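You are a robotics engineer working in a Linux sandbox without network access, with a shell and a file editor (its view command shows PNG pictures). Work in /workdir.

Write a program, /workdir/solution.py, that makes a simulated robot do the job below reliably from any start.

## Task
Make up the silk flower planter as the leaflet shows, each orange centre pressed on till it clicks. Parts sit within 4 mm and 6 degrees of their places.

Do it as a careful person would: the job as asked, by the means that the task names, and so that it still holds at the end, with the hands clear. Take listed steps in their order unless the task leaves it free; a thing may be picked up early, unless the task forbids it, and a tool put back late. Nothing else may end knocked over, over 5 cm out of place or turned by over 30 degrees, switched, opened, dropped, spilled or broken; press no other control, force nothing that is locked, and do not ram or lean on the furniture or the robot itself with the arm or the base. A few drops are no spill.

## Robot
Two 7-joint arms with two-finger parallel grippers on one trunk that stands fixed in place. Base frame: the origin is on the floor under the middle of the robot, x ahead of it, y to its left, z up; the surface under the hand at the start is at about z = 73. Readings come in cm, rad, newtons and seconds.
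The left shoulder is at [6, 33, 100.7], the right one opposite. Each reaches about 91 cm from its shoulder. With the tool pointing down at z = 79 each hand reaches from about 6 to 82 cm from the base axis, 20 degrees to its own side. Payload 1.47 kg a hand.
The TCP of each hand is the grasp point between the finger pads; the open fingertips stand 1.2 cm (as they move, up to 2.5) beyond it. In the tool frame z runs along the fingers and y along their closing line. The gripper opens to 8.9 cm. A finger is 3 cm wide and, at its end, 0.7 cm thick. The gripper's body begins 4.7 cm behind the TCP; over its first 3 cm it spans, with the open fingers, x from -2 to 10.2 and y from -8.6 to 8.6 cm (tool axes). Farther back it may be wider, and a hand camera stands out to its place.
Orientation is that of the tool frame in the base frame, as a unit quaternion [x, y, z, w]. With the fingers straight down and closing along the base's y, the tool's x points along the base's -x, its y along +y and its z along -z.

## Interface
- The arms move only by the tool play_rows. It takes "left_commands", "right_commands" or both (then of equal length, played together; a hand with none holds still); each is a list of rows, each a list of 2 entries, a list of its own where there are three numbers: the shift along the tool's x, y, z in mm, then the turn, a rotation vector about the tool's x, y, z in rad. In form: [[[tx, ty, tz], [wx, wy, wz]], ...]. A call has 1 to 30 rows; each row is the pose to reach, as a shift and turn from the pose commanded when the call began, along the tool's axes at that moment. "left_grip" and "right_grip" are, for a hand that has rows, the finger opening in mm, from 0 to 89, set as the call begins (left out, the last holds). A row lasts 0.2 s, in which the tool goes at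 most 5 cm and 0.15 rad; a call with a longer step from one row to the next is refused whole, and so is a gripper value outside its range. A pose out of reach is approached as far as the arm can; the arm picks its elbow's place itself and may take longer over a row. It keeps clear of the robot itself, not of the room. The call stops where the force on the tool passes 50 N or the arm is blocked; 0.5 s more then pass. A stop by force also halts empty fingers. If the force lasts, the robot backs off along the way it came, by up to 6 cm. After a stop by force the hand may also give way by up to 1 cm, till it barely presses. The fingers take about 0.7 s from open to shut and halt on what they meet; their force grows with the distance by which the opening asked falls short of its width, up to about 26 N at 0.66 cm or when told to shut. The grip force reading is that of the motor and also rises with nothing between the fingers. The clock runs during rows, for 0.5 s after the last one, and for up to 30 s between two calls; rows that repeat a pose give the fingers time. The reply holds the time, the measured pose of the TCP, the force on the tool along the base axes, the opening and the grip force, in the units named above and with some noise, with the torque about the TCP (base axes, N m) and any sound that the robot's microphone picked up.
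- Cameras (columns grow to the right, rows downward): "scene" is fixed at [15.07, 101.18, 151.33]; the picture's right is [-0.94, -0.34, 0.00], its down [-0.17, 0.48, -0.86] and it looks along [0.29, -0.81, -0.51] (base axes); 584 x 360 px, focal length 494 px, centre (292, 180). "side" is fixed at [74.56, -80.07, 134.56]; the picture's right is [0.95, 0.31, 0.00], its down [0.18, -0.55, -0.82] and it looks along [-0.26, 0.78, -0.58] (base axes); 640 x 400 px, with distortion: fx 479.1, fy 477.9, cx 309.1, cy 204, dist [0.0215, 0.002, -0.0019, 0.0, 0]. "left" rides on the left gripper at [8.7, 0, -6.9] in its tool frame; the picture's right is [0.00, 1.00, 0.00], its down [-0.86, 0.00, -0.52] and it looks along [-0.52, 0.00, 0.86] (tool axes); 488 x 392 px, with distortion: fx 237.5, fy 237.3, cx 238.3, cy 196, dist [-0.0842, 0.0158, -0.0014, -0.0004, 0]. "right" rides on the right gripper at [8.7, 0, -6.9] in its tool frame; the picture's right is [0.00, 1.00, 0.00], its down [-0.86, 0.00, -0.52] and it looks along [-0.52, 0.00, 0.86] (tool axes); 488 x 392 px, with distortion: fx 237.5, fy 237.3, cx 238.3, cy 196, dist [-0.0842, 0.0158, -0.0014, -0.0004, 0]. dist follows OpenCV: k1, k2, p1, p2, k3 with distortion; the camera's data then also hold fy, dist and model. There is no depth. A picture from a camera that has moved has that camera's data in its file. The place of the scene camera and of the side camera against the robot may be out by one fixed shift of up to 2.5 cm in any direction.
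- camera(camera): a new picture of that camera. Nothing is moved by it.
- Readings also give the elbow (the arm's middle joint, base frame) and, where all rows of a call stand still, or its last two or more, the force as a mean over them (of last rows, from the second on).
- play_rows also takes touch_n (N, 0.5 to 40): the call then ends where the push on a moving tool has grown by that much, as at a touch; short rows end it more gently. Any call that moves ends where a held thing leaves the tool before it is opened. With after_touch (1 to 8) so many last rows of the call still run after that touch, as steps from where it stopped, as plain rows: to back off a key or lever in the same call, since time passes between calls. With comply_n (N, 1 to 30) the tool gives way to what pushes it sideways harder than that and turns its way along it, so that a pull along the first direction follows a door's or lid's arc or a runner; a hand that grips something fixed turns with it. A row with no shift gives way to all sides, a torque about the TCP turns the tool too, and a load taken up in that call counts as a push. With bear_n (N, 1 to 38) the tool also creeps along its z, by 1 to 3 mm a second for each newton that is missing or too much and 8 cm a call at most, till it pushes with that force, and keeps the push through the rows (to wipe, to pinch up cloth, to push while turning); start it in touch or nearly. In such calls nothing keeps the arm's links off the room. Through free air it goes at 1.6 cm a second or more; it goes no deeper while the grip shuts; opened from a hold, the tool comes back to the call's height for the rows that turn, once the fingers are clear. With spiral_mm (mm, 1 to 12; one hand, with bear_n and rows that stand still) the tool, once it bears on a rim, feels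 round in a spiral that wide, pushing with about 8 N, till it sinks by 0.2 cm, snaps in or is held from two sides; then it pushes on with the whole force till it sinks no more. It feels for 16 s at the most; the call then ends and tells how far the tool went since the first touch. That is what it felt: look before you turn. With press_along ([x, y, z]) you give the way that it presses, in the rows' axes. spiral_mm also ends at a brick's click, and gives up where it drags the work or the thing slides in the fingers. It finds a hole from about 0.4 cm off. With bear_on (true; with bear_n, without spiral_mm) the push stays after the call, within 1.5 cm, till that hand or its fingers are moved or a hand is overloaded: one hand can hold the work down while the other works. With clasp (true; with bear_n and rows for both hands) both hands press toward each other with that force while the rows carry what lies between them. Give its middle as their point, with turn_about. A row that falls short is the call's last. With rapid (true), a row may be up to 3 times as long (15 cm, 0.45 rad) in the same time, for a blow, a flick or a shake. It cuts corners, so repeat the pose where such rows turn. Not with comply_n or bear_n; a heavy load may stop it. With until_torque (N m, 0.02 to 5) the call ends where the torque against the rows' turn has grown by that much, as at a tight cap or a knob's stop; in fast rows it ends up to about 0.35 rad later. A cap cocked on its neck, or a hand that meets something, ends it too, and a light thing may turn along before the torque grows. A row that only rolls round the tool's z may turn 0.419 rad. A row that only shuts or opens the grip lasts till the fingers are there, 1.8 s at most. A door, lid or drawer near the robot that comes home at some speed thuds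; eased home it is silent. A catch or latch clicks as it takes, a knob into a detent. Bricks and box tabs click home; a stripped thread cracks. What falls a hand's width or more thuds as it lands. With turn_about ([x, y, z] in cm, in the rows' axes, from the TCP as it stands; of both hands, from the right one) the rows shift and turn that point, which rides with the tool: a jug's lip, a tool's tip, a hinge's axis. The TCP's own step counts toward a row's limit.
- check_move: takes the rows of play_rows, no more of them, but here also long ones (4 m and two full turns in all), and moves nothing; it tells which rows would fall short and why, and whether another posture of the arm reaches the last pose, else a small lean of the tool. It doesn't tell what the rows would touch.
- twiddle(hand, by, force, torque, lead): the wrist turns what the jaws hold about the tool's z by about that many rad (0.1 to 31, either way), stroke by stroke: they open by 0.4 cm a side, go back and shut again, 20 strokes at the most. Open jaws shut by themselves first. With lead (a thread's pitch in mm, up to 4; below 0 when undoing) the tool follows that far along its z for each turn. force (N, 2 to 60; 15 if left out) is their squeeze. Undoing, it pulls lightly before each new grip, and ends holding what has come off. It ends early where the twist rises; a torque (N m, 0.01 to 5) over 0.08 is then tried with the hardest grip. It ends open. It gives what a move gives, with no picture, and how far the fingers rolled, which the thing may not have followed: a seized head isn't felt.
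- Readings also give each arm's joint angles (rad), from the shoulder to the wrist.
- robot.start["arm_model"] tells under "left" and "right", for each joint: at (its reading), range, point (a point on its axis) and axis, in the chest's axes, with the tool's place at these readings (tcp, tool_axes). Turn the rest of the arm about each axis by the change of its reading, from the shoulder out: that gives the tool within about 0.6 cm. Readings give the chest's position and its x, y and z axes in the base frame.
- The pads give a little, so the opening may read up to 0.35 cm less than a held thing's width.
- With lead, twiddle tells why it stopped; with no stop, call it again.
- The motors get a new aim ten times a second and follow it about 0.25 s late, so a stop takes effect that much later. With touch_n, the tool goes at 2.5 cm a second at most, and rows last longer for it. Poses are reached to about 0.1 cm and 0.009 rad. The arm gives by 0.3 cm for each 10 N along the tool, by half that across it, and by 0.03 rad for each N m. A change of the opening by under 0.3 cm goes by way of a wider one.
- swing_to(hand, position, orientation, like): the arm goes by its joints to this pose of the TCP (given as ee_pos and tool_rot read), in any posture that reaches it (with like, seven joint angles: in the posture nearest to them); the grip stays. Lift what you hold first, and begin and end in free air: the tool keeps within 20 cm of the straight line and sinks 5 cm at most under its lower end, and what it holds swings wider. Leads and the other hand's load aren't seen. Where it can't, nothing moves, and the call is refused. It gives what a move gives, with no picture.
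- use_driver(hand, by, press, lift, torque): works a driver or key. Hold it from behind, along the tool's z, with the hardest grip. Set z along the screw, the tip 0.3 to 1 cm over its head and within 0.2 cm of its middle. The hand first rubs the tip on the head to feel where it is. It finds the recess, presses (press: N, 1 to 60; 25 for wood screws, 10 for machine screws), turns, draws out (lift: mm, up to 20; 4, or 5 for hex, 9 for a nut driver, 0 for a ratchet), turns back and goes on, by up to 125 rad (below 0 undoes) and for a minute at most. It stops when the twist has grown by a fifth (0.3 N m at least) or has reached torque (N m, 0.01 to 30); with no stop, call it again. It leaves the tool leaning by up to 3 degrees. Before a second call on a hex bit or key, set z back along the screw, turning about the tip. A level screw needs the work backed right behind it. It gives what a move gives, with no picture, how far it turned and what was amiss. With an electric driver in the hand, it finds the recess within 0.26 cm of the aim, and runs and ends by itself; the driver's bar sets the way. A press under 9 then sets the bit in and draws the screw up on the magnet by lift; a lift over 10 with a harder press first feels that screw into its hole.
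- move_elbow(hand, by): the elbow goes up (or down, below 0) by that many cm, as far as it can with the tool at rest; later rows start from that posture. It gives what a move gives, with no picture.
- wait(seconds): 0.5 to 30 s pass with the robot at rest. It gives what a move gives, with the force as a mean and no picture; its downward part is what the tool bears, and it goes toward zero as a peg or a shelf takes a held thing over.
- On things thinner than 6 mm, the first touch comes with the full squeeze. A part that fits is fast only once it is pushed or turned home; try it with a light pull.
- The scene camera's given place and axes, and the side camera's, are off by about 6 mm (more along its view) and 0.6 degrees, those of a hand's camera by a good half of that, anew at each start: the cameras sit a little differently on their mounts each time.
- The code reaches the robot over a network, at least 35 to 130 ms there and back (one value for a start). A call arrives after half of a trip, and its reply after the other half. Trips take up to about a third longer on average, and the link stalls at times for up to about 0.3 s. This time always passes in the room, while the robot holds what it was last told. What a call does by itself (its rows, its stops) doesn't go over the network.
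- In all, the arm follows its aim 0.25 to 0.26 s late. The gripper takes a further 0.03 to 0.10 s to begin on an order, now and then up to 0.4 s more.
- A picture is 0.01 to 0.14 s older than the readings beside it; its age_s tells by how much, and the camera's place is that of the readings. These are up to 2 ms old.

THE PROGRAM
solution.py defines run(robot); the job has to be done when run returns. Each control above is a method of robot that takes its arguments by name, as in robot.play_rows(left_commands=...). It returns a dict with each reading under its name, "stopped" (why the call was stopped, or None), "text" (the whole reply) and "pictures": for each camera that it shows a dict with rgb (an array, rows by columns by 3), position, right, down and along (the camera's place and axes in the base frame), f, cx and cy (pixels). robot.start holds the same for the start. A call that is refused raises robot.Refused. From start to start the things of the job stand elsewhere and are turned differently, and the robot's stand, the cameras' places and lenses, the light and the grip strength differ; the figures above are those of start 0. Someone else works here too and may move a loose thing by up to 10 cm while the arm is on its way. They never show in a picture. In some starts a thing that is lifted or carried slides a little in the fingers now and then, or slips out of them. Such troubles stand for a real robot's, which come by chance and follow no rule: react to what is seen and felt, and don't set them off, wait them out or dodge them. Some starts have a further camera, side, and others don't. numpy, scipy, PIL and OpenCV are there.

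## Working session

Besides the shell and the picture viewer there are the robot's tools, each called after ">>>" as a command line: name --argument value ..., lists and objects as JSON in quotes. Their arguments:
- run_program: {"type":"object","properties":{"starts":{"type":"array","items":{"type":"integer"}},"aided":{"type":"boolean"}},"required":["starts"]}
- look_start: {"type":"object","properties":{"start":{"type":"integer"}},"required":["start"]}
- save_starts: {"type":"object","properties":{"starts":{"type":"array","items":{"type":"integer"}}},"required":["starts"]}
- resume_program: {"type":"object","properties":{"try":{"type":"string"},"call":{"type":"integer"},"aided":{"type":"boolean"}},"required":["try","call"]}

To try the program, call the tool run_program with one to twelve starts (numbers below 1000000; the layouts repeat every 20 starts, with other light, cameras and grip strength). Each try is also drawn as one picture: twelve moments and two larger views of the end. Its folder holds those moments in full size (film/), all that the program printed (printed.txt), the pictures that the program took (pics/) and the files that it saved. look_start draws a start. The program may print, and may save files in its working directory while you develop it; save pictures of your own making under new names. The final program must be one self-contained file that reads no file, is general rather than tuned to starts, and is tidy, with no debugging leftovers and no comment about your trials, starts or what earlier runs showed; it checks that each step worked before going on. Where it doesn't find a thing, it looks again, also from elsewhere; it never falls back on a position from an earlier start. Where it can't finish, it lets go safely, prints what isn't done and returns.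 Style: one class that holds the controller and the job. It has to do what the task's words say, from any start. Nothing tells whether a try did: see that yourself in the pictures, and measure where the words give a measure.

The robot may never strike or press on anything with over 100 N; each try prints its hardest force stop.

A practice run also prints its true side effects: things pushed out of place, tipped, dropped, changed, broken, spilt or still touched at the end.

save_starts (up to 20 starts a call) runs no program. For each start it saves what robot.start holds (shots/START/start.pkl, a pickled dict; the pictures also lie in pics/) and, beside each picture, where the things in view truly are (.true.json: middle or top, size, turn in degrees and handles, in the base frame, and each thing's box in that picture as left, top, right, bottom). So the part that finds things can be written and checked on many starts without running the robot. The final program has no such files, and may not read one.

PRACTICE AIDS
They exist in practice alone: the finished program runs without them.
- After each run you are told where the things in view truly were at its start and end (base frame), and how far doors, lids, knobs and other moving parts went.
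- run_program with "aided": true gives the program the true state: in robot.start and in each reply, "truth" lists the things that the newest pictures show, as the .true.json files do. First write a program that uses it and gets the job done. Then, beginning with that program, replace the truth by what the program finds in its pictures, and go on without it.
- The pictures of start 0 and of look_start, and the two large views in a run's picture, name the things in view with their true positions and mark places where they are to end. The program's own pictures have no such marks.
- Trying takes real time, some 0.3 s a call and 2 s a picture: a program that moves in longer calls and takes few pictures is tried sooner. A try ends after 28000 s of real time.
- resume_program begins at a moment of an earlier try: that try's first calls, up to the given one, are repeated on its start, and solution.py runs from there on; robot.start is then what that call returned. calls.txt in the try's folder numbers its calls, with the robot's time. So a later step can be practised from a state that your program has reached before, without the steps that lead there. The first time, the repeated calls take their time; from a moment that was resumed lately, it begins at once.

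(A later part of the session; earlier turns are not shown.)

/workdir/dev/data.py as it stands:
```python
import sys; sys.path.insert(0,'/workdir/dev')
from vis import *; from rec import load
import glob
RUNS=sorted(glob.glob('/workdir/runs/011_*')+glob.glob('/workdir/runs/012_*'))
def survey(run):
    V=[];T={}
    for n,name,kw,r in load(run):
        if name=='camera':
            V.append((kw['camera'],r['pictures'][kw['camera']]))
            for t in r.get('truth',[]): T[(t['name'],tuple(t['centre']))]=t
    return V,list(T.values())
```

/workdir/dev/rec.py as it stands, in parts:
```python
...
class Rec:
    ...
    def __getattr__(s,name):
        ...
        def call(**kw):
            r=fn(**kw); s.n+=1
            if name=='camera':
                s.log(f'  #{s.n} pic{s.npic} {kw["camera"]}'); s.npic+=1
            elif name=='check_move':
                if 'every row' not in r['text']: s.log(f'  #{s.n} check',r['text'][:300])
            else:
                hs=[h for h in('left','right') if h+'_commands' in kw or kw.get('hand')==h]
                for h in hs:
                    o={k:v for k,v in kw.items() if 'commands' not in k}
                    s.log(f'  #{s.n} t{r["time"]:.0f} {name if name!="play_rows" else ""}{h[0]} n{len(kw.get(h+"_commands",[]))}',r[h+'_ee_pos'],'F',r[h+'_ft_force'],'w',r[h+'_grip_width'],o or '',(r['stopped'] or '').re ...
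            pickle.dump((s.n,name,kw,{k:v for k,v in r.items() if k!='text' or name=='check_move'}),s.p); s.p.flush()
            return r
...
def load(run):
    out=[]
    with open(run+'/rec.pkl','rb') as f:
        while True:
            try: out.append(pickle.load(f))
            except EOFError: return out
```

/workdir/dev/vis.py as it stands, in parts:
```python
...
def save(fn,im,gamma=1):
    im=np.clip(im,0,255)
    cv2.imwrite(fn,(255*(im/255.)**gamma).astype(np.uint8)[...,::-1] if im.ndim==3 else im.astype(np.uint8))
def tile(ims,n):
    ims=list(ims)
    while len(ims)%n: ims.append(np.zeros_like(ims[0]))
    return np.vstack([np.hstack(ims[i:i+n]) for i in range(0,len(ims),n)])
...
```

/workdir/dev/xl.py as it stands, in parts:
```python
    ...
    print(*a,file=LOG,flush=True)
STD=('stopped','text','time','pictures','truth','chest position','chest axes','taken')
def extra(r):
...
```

View /workdir/tmp/a.png

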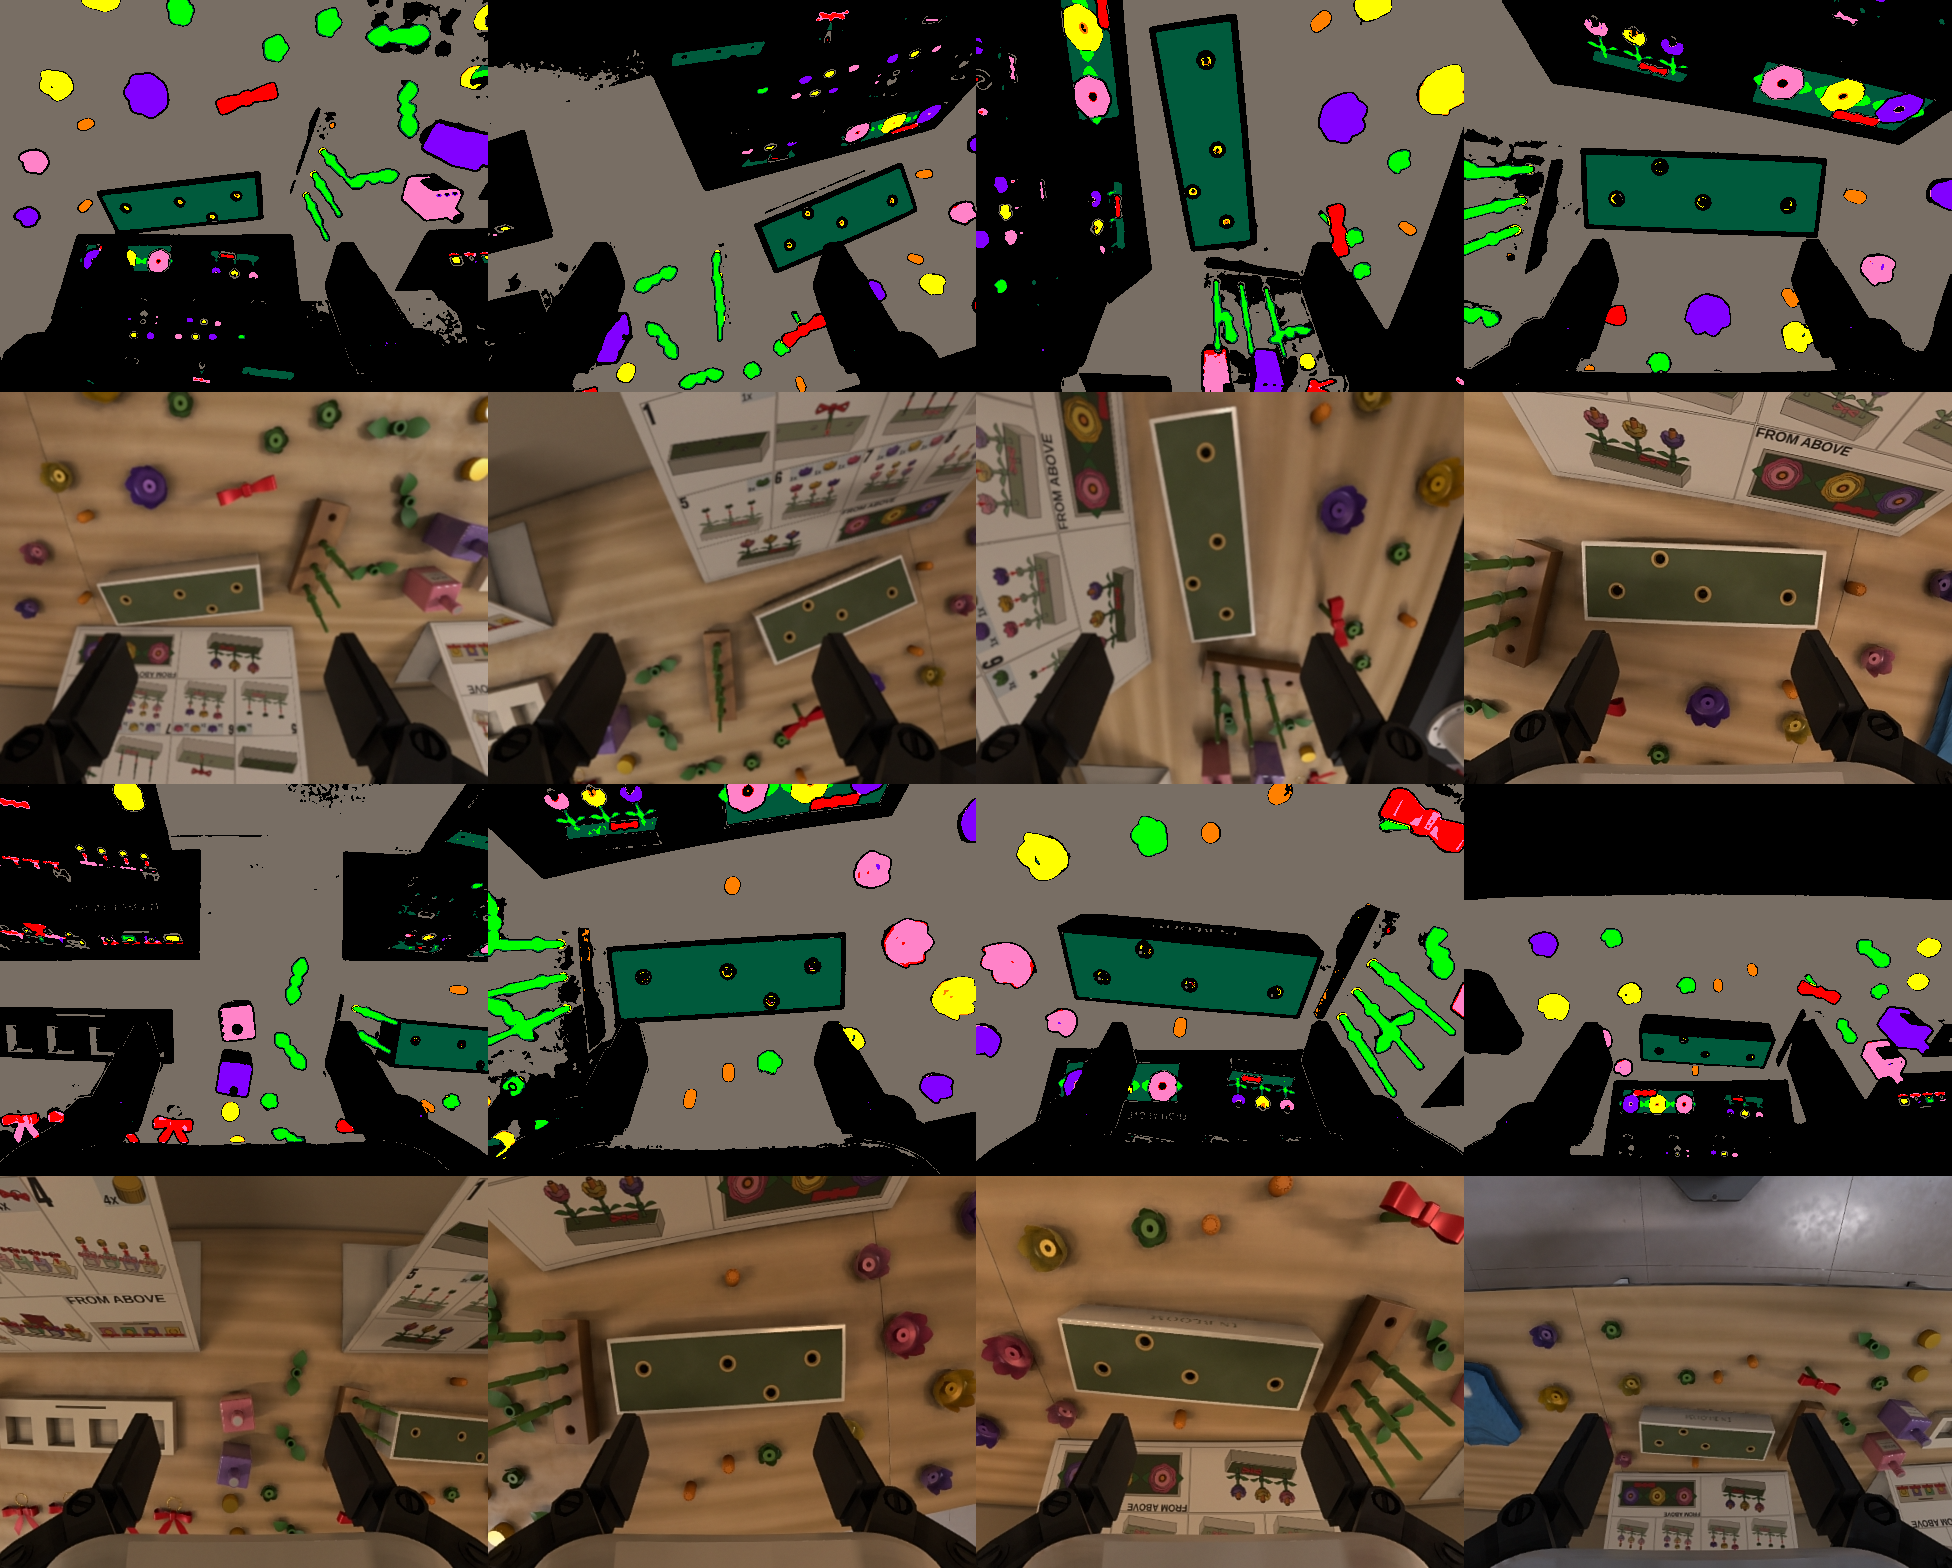

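```bash
mkdir -p /workdir/src; cd /workdir; cat > src/a_head.py <<'EOF'
"""Makes up the silk flower planter: bow pick, stems, leaf pairs, calyxes, petal cups and centres.

Lengths are in cm and angles in degrees. A hand's pose is [x, y, z, yaw, pitch]: at yaw 0 its
camera is on the robot's side, and the pitch leans the fingers away from the camera. A part's
place is the middle of its foot, and its heights count from there.
"""
from types import SimpleNamespace as Record

import cv2
import numpy as np
from scipy import ndimage
from scipy.optimize import least_squares, minimize
from scipy.spatial.transform import Rotation

UP = np.array([0.0, 0.0, 1.0])
SIDE = {"left": 1, "right": -1}
SHOULDER = {hand: np.array([6.0, 33.0 * side, 100.7]) for hand, side in SIDE.items()}
CAMERA = np.array([8.7, 0.0, -6.9])
CAMERA_LEAN = 31.1
TABLE_Z = 73.0
FULL_OPENING = 8.9

MAP_ORIGIN = np.array([10.0, -62.0])
MAP_CELL = 0.4
MAP_SHAPE = (226, 311)

# Middle hue, half its range and least saturation, in log chroma against the table's colour.
COLOURS = {
    "orange": (67, 9, 0.48), "yellow": (88, 12, 0.3), "green": (148, 42, 0.25),
    "purple": (280, 22, 0.45), "pink": (320, 21, 0.3), "red": (346, 22, 0.4),
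}

# The planter's x runs from its front to its back, and its y to the left as seen from the front.
PLANTER_HALF = (4.2, 12.5)
PLANTER_TOP = 4.7
HOLES = {"pink": (0.8, 8.8), "yellow": (0.8, 0.0), "purple": (0.8, -8.8), "bow": (-2.6, -4.4)}
FLOWERS = ("pink", "yellow", "purple")
STEM_TOP = 14.5


def revolved(*profile):
    """Corner points of a convex round body with this (radius, height) profile."""
    turn = np.linspace(0, 2 * np.pi, 24, endpoint=False)
    return np.vstack([np.c_[r * np.cos(turn), r * np.sin(turn), np.full(24, z)] for r, z in profile])


def wings(*corners):
    """Two convex pieces along x, made by mirroring these corners in x and y."""
    half = np.array([(x, s * y, z) for x, y, z in corners for s in (1, -1)])
    return [half, half * [-1, 1, 1]]


KINDS = {
    "bow": Record(shape=wings((0, 0.5, 4.3), (0, 0.5, 5.2), (3.9, 0.9, 4.2), (3.9, 0.9, 5.3)), level=4.8),
    "stem": Record(shape=[revolved((0.43, 2.5), (0.43, 9.5)), revolved((0.7, 4.9), (0.7, 5.4)),
                          revolved((0.23, 9.5), (0.23, 12.9))], level=8.0),
    "leaf": Record(shape=[revolved((0.82, 0), (0.82, 1.3))]
                   + wings((0.8, 0.3, 0.3), (1.8, 1.0, 0.6), (3.0, 1.0, 0.9), (4.2, 0.1, 1.2)), level=0.7),
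    "calyx": Record(shape=[revolved((0.8, 0), (1.5, 0.6), (1.55, 1.0))], level=0.7),
    "large": Record(shape=[revolved((1.0, 0), (2.3, 0.7), (2.85, 1.5), (2.75, 2.0))], level=1.4),
    "small": Record(shape=[revolved((0.8, 0), (1.6, 0.7), (2.0, 1.5), (1.85, 2.0))], level=1.4),
    "centre": Record(shape=[revolved((0.8, 0), (0.8, 2.2), (0.5, 2.5))], level=1.3),
}


def heading(yaw):
    """Level unit vector at this yaw."""
    angle = np.radians(yaw)
    return np.array([np.cos(angle), np.sin(angle), 0.0])


def spin(yaw):
    """Rotation about the vertical."""
    return np.column_stack([heading(yaw), heading(yaw + 90), UP])


def tool_axes(yaw, pitch):
    cos, sin = np.cos(np.radians(pitch)), np.sin(np.radians(pitch))
    return spin(yaw) @ np.array([[-cos, 0, sin], [0, 1, 0], [-sin, 0, -cos]])


def bearing(vector):
    return np.degrees(np.arctan2(vector[1], vector[0]))


def wrapped(angle, period=360):
    return (angle + period / 2) % period - period / 2


def ramp(value, width):
    """Rises from 0 to 1 over this width round zero."""
    return np.clip(value / width + 0.5, 0, 1)


EOF
cat > src/c_see.py <<'EOF'
    # ---------------------------------------------------------------- pictures

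    def photograph(self, hand):
        """Takes a picture with a hand's camera and frees it of distortion."""
        picture = self.robot.camera(camera=hand)["pictures"][hand]
        lens = np.array([[picture["f"], 0, picture["cx"]],
                         [0, picture.get("fy", picture["f"]), picture["cy"]], [0, 0, 1.0]])
        rgb = np.asarray(picture["rgb"], np.float32)
        maps = cv2.initUndistortRectifyMap(lens, np.array(picture.get("dist", [0.0] * 5)), None, lens,
                                           rgb.shape[1::-1], cv2.CV_32FC1)
        rgb = cv2.remap(cv2.GaussianBlur(rgb, (0, 0), 0.6), *maps, cv2.INTER_LINEAR)
        u, _, vt = np.linalg.svd(np.column_stack([picture["right"], picture["down"], picture["along"]]))
        view = Record(hand=hand, log=np.log(rgb + 6), lens=lens, given_axes=u @ vt, masks={},
                      given_origin=np.array(picture["position"], float))
        view.open = self.past_gripper(view, self.reading[hand + "_grip_width"])
        self.mount(view, self.mounts[hand])
        return view

    def mount(self, view, correction):
        """Sets a picture's camera pose from the given one, the mount's error and the arm's offset."""
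        view.origin = view.given_origin + view.given_axes @ correction[:3] - self.offsets[view.hand]
        view.axes = view.given_axes @ Rotation.from_rotvec(correction[3:]).as_matrix()

    @staticmethod
    def past_gripper(view, opening):
        """Mask of the pixels that the hand's own gripper leaves free."""
        cos, sin = np.cos(np.radians(CAMERA_LEAN)), np.sin(np.radians(CAMERA_LEAN))
        axes = np.array([[0, -cos, -sin], [1, 0, 0], [0, -sin, cos]])
        mask = np.ones(view.log.shape[:2], np.uint8)
        tip, inner = fingertip(opening), opening / 2 - 0.15
        for side in (1, -1):
            for outline in (((0, 0.2), (1.1, 0.2), (1.9, -1.2), (1.9, -4.5), (0, -4.5)),
                            ((0, -3.0), (2.6, -3.0), (5.6, -6.0), (5.6, -8.0), (0, -8.0))):
                corners = np.array([(x, side * (inner + y), tip + z) for y, z in outline for x in (-1.7, 1.7)])
                pixels = (corners - CAMERA) @ axes @ view.lens.T
                cv2.fillConvexPoly(mask, cv2.convexHull((pixels[:, :2] / pixels[:, 2:]).astype(np.int32)), 0)
        mask[int(view.lens[1, 2] + 0.6 * view.lens[1, 1]):] = 0
        return mask.astype(np.float32)

    @staticmethod
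    def project(view, points):
        pixels = (points - view.origin) @ view.axes @ view.lens.T
        return pixels[..., :2] / np.maximum(pixels[..., 2:], 1e-3)

    def sample(self, view, image, points):
        """Values of an image of this view at a two-dimensional array of points in space."""
        pixels = self.project(view, points).astype(np.float32)
        return cv2.remap(image, pixels[..., 0], pixels[..., 1], cv2.INTER_LINEAR)

    def balance(self, views):
        """Takes the table's colour, the commonest warm one, as each camera's reference."""
        for hand in {view.hand for view in views}:
            log = np.vstack([view.log[::3, ::3][view.open[::3, ::3] > 0] for view in views if view.hand == hand])
            warm = log[(log[:, 0] - log[:, 1] > 0.08) & (log[:, 1] - log[:, 2] > 0.15) & (log[:, 0] > 4.0)]
            chroma = np.diff(warm, axis=1)
            counts, *edges = np.histogram2d(*chroma.T, bins=100, range=[(-1, 0), (-1, 0)])
            peak = np.unravel_index(ndimage.gaussian_filter(counts, 2.5).argmax(), counts.shape)
            near = np.linalg.norm(chroma - [edges[0][peak[0]], edges[1][peak[1]]], axis=1) < 0.08
            self.wood[hand] = np.median(warm[near], axis=0)

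    def mask(self, view, colour):
        """How surely each pixel shows this colour, the table or the planter's moss."""
        if colour not in view.masks:
            log = view.log - self.wood[view.hand]
            a, b = log[..., 0] - log[..., 1], log[..., 1] - log[..., 2]
            hue, strength = np.degrees(np.arctan2(b, a)), np.hypot(a, b)
            if colour == "table":
                warmth = 0.6 * a + 0.8 * b
                mask = (abs(0.6 * b - 0.8 * a) < 0.07) & (warmth > -0.13) & (warmth < 0.25) & (log[..., 1] > -1.0)
                mask = cv2.morphologyEx(mask.astype(np.uint8), cv2.MORPH_OPEN, np.ones((4, 4), np.uint8))
            elif colour == "moss":
                mask = (abs(wrapped(hue - 160)) < 30) & (strength > 0.16) & (strength < 0.38)
            else:
                middle, spread, least = COLOURS[colour]
                mask = ramp(strength - least, 0.25) * ramp(spread - abs(wrapped(hue - middle)), 6)
            view.masks[colour] = (mask * view.open).astype(np.float32)
        return view.masks[colour]

    def votes(self, views, colour, height):
        """For each cell of the map, in how many views the point at this height shows the colour."""
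        total = np.zeros(MAP_SHAPE, np.float32)
        for view in views:
            corner = np.r_[MAP_ORIGIN, self.table + height] - view.origin
            plane = view.lens @ view.axes.T @ np.column_stack([(0, MAP_CELL, 0), (MAP_CELL, 0, 0), corner])
            ahead = plane[2, 0] * np.arange(MAP_SHAPE[1]) + plane[2, 1] * np.arange(MAP_SHAPE[0])[:, None] + plane[2, 2]
            total += (ahead > 0) * cv2.warpPerspective(self.mask(view, colour), plane, MAP_SHAPE[::-1],
                                                       flags=cv2.INTER_LINEAR | cv2.WARP_INVERSE_MAP)
        return total

    def patches(self, views, colour, height, least):
        """Map points of each patch that shows the colour at this height and hardly ever the table."""
        seen = self.votes(views, colour, height)
        labels, count = ndimage.label((seen >= least) & (seen > 3 * self.votes(views, "table", height)), np.ones((3, 3)))
        return [np.argwhere(labels == label + 1) * MAP_CELL + MAP_ORIGIN for label in range(count)]

    def round_middle(self, view, guess, inner, outer, search):
        """Finds the middle of level concentric rings near the guess, and how unround they look."""
        turn = np.linspace(0, 2 * np.pi, 40, endpoint=False)
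        rings = np.arange(inner, outer, 0.05)[:, None, None] * np.c_[np.cos(turn), np.sin(turn), 0 * turn]
        if self.sample(view, view.open, guess + rings).min() < 1:
            return guess, np.inf

        def uneven(shift):
            values = self.sample(view, view.log, guess + np.r_[shift, 0] + rings)
            return ((values - values.mean(1, keepdims=True)) / (values.std((0, 1)).mean() + 0.01)).ravel()

        steps = np.arange(-search, search + 0.01, 0.15)
        shift = np.array(min(((x, y) for x in steps for y in steps), key=lambda s: np.mean(uneven(s) ** 2)))
        for _ in range(5):
            slope = np.column_stack([uneven(shift + e) - uneven(shift - e) for e in 0.03 * np.eye(2)]) / 0.06
            shift -= np.clip(np.linalg.lstsq(slope, uneven(shift), rcond=None)[0], -0.1, 0.1)
        return guess + np.r_[shift, 0], np.mean(uneven(shift) ** 2)

    def window(self, view, colour, points, margin):
        """An enlarged cut-out of a colour's mask round these points, or None if they are out of sight."""
        pixels = self.project(view, points)
        if self.sample(view, view.open, points[None]).mean() < 0.6:
            return None
        scale = view.lens[0, 0] / np.linalg.norm(points.mean(0) - view.origin)
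        zoom = max(1.0, 22 / scale)
        low = pixels.min(0) - 1.3 * margin * scale
        size = np.minimum((np.ptp(pixels, axis=0) + 2.6 * margin * scale) * zoom, 900).astype(int)
        shift = np.c_[zoom * np.eye(2), -zoom * low]
        seen, free = (cv2.warpAffine(image, shift, tuple(size)) for image in (self.mask(view, colour), view.open))
        return Record(view=view, low=low, zoom=zoom, seen=seen, free=free, area=(scale * zoom) ** 2,
                      gain=cv2.GaussianBlur(2 * seen - free, (0, 0), 2.0))

    def outline(self, window, pieces):
        """Draws convex pieces as they would show in the window."""
        drawn = np.zeros(window.seen.shape, np.uint8)
        for piece in pieces:
            pixels = np.clip((self.project(window.view, piece) - window.low) * window.zoom, -2000, 2000)
            cv2.fillConvexPoly(drawn, cv2.convexHull(np.rint(16 * pixels).astype(np.int32)), 1, shift=4)
        return drawn

    def fit(self, views, colour, posed, steps, margin=0.8):
        """Varies the arguments of posed, which gives a shape's pieces, till the shape covers the colour.

        Returns the arguments and the overlap (0 to 1) in each view that has the shape in sight.
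        """
        start = np.zeros(len(steps))
        windows = [self.window(view, colour, np.vstack(posed(start)), margin) for view in views]
        windows = [window for window in windows if window]
        if not windows:
            return start, np.zeros(1)

        def misfit(values):
            pieces = posed(values)
            return -sum(np.vdot(self.outline(w, pieces).astype(np.float32), w.gain) / w.area for w in windows)

        best = start
        for size in (1.0, -0.3):
            best = minimize(misfit, best, method="Nelder-Mead", options={
                "initial_simplex": best + np.vstack([start, size * np.diag(steps)]),
                "xatol": 0.02, "fatol": 0.02, "maxfev": 30 * len(steps)}).x
        overlaps = []
        for window in windows:
            drawn = self.outline(window, posed(best))
            around = window.seen * cv2.dilate(drawn, np.ones((23, 23), np.uint8))
            inside = drawn * window.free
            overlaps.append(np.minimum(around, inside).sum() / (np.maximum(around, inside).sum() + 1))
        return best, np.array(overlaps)

    def measure(self, part, views, margin=0.8):
        """Fits a part's place, and its yaw if it has one, to the views. Returns the fitted copy."""
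        shape = KINDS[part.kind].shape
        long = part.kind in ("bow", "leaf")

        def pose(values):
            return part.at + [values[0], values[1], 0], spin(10 * values[2] if long else 0) @ part.axes

        def posed(values):
            at, axes = pose(values)
            return [at + piece @ axes.T for piece in shape]

        best, overlaps = self.fit(views, part.colour, posed, [margin / 3] * 2 + [0.5] * long, margin)
        at, axes = pose(best)
        return Record(**{**vars(part), "at": at, "axes": axes, "overlap": np.percentile(overlaps, 65)})

EOF
cat > src/d_survey.py <<'EOF'
    # ---------------------------------------------------------------- the scene

    def hole(self, name, planter=None):
        planter = planter or self.planter
        return planter.at + spin(planter.yaw) @ np.r_[HOLES[name], PLANTER_TOP]

    def spot_planter(self, views):
        """Finds the planter by its moss, and its front by the bow's hole."""
        for points in sorted(self.patches(views, "moss", PLANTER_TOP, max(1.5, len(views) / 5)), key=len, reverse=True):
            middle, sides, angle = cv2.minAreaRect(points.astype(np.float32))
            if abs(max(sides) - 23.5) < 3 and abs(min(sides) - 7) < 2:
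                across = angle if sides[0] < sides[1] else angle + 90
                ways = [Record(at=np.r_[middle, self.table], yaw=wrapped(across + turn)) for turn in (0, 180)]
                return max(ways, key=lambda way: len(self.rings(views, way)))
        return None

    def rings(self, views, planter, search=0.75):
        """Where the rings of the planter's empty holes show: (view, hole, pixel) for each."""
        found = []
        for view in views:
            for name in HOLES:
                middle, unround = self.round_middle(view, self.hole(name, planter), 0.6, 1.15, search)
                moss = self.sample(view, self.mask(view, "moss"), middle + revolved((1.3, 0), (0.7, 0)).reshape(2, -1, 3))
                if unround < 0.2 and moss[0].mean() > 0.5 > moss[1].mean():
                    found.append((view, name, self.project(view, middle)))
        return found

    def calibrate(self, views):
        """Works out from the rings how each camera sits on its hand, and where the planter stands."""
        near = [view for view in views if np.linalg.norm(view.origin - self.planter.at) < 50]
        rings = self.rings(near, self.planter)
        if min(sum(view.hand == hand for view, _, _ in rings) for hand in SIDE) < 12:
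            return False
        guess = self.planter

        def errors(values):
            self.mounts = {"left": values[:6], "right": values[6:12]}
            self.offsets = {"left": values[12:15], "right": -values[12:15]}
            self.planter = Record(at=guess.at + values[15:18], yaw=guess.yaw + values[18])
            for view in views:
                self.mount(view, self.mounts[view.hand])
            misses = [self.project(view, self.hole(name)) - pixel for view, name, pixel in rings]
            return np.r_[np.ravel(misses), 0.2 * values[:15]]

        errors(least_squares(errors, np.zeros(19), loss="soft_l1", f_scale=0.3).x)
        self.table = self.planter.at[2]
        return True

    def carve(self, views):
        """Height of whatever stands on each cell: it reaches up to where the table shows past it."""
        heights = np.zeros(MAP_SHAPE, np.float32)
        solid = np.ones(MAP_SHAPE, bool)
        for height in np.r_[0:3:0.5, 3:29:1.0]:
            heights[solid] = height
            solid &= self.votes(views, "table", height) < 1.2
        return heights

    def candidates(self, views, kind, colour, heights=None):
        """Upright parts of a kind that the views may show, the likeliest first."""
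        shape = np.vstack(KINDS[kind].shape)
        level = KINDS[kind].level
        foot = 0.5 if kind == "stem" else 0.0
        span = np.ptp(shape[:, 0])
        found = []
        for points in self.patches(views, colour, foot + level, min(1.5, len(views) / 2)):
            middle, sides, angle = cv2.minAreaRect(points.astype(np.float32))
            if not 0.6 * span - 1 < max(sides) < 1.3 * span + 1:
                continue
            at = np.r_[middle, self.table + foot]
            part = Record(kind=kind, colour=colour, at=at, axes=spin(angle if sides[0] > sides[1] else angle + 90))
            showing = [view for view in views if self.sample(view, self.mask(view, colour), at + UP * level + revolved((0.3, 0))[None]).mean() > 0.3]
            showing.sort(key=lambda view: np.linalg.norm(view.origin - at))
            if len(showing) < min(2, len(views)):
                continue
            found.append(self.measure(part, showing[:6]))
        return sorted(found, key=lambda part: -part.overlap)

EOF
cat > dev/off.py <<'EOF'
import sys; sys.path.insert(0,'/workdir/dev')
from data import *
import time
src=open('/workdir/src/a_head.py').read()+'''
def fingertip(opening):
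    return np.sqrt(5.5 ** 2 - (opening / 2 - 0.9) ** 2) - 2.974
class J:
    def __init__(self):
        self.mounts={h:np.zeros(6) for h in SIDE}; self.offsets={h:np.zeros(3) for h in SIDE}; self.wood={}; self.table=TABLE_Z
        self.reading={'left_grip_width':8.9,'right_grip_width':8.9}
'''+open('/workdir/src/c_see.py').read()+open('/workdir/src/d_survey.py').read()
exec(compile(src,'src','exec'))
def prep(run):
    V,T=survey(run); j=J(); views=[]
    for h,p in V:
        j.robot=Record(camera=lambda camera:{'pictures':{h:p}}); views.append(j.photograph(h))
    j.balance(views); j.planter=j.spot_planter(views); ok=j.calibrate(views)
    return j,views,T
EOF
cat > tmp/t1.py <<'EOF'
import sys; sys.path.insert(0,'/workdir/dev')
from off import *
np.set_printoptions(suppress=True,linewidth=200)
ims=[]
for run in RUNS:
    t=time.time(); j,views,T=prep(run); t1=time.time()
    pl=[t for t in T if 'planter' in t['name']][0]
    R=j.rings(views,j.planter); e=np.array([j.project(v,j.hole(n))-p for v,n,p in R])
    H=j.carve(views)
    print(run[-8:],j.planter.at.round(2),round(j.planter.yaw,1),pl['centre'],pl['yaw'],len(R),'rms',np.median(abs(e)).round(2),np.sqrt((e**2).mean()).round(2),j.offsets['left'].round(2),j.mounts['left'][:3].round(2),round(t1-t,1),round(time.time()-t1,1))
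    im=cv2.applyColorMap((np.sqrt(H/28)*255).astype(np.uint8),cv2.COLORMAP_TURBO)[::-1,::-1,::-1]
    ims.append(cv2.resize(im,None,fx=2,fy=2,interpolation=cv2.INTER_NEAREST))
save('tmp/a.png',tile(ims[:9],3))
EOF
python tmp/t1.py
```

```text
1_start0 [ 64.25 -10.96  73.01] -0.1 [64.3, -11.0, 75.4] -90.0 50 rms 0.08 0.1 [-0.05 -0.04 -0.  ] [ 0.27  0.15 -0.45] 31.5 5.8
_start15 [49.3  -6.07 72.93] 0.0 [49.3, -6.0, 75.4] -90.0 74 rms 0.11 0.17 [ 0.06 -0.04  0.03] [-0.3   0.01  0.38] 22.7 7.1
start112 [56.69  2.12 72.98] 7.2 [56.7, 2.1, 75.4] -83.0 61 rms 0.1 0.2 [0.01 0.06 0.01] [-0.08  0.11  0.63] 11.6 4.5
start134 [54.34 -2.27 72.94] -172.4 [54.3, -2.3, 75.4] 98.0 53 rms 0.1 0.17 [-0.01  0.07  0.  ] [0.26 0.1  0.86] 11.2 4.2
start157 [56.85  1.07 73.03] -9.0 [56.9, 1.1, 75.4] -99.0 44 rms 0.07 0.14 [-0.03 -0.05 -0.04] [0.13 0.02 0.84] 10.2 3.5
start178 [63.77 -7.82 72.97] -0.3 [63.8, -7.9, 75.4] -90.0 49 rms 0.06 0.11 [-0.08 -0.01 -0.  ] [-0.    0.2   0.11] 7.7 4.3
_start21 [67.94 -4.9  72.99] -6.2 [68.0, -5.0, 75.4] -96.0 55 rms 0.09 0.16 [-0.06 -0.03 -0.01] [-0.24 -0.01 -0.66] 11.4 5.0
_start42 [49.82 -8.91 72.96] -0.2 [49.8, -8.9, 75.4] -90.0 62 rms 0.08 0.19 [0.05 0.03 0.03] [ 0.09 -0.17  0.68] 11.1 4.3
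_start66 [54.3   4.07 73.  ] -0.0 [54.3, 4.0, 75.4] -90.0 49 rms 0.06 0.12 [-0.07  0.05 -0.01] [-0.18  0.02 -0.02] 9.1 4.4
_start87 [66.66 -1.93 72.98] -179.6 [66.7, -2.0, 75.4] 90.0 44 rms 0.08 0.11 [-0.04 -0.04 -0.07] [-0.33  0.26  0.2 ] 9.7 4.1
```

View /workdir/tmp/a.png

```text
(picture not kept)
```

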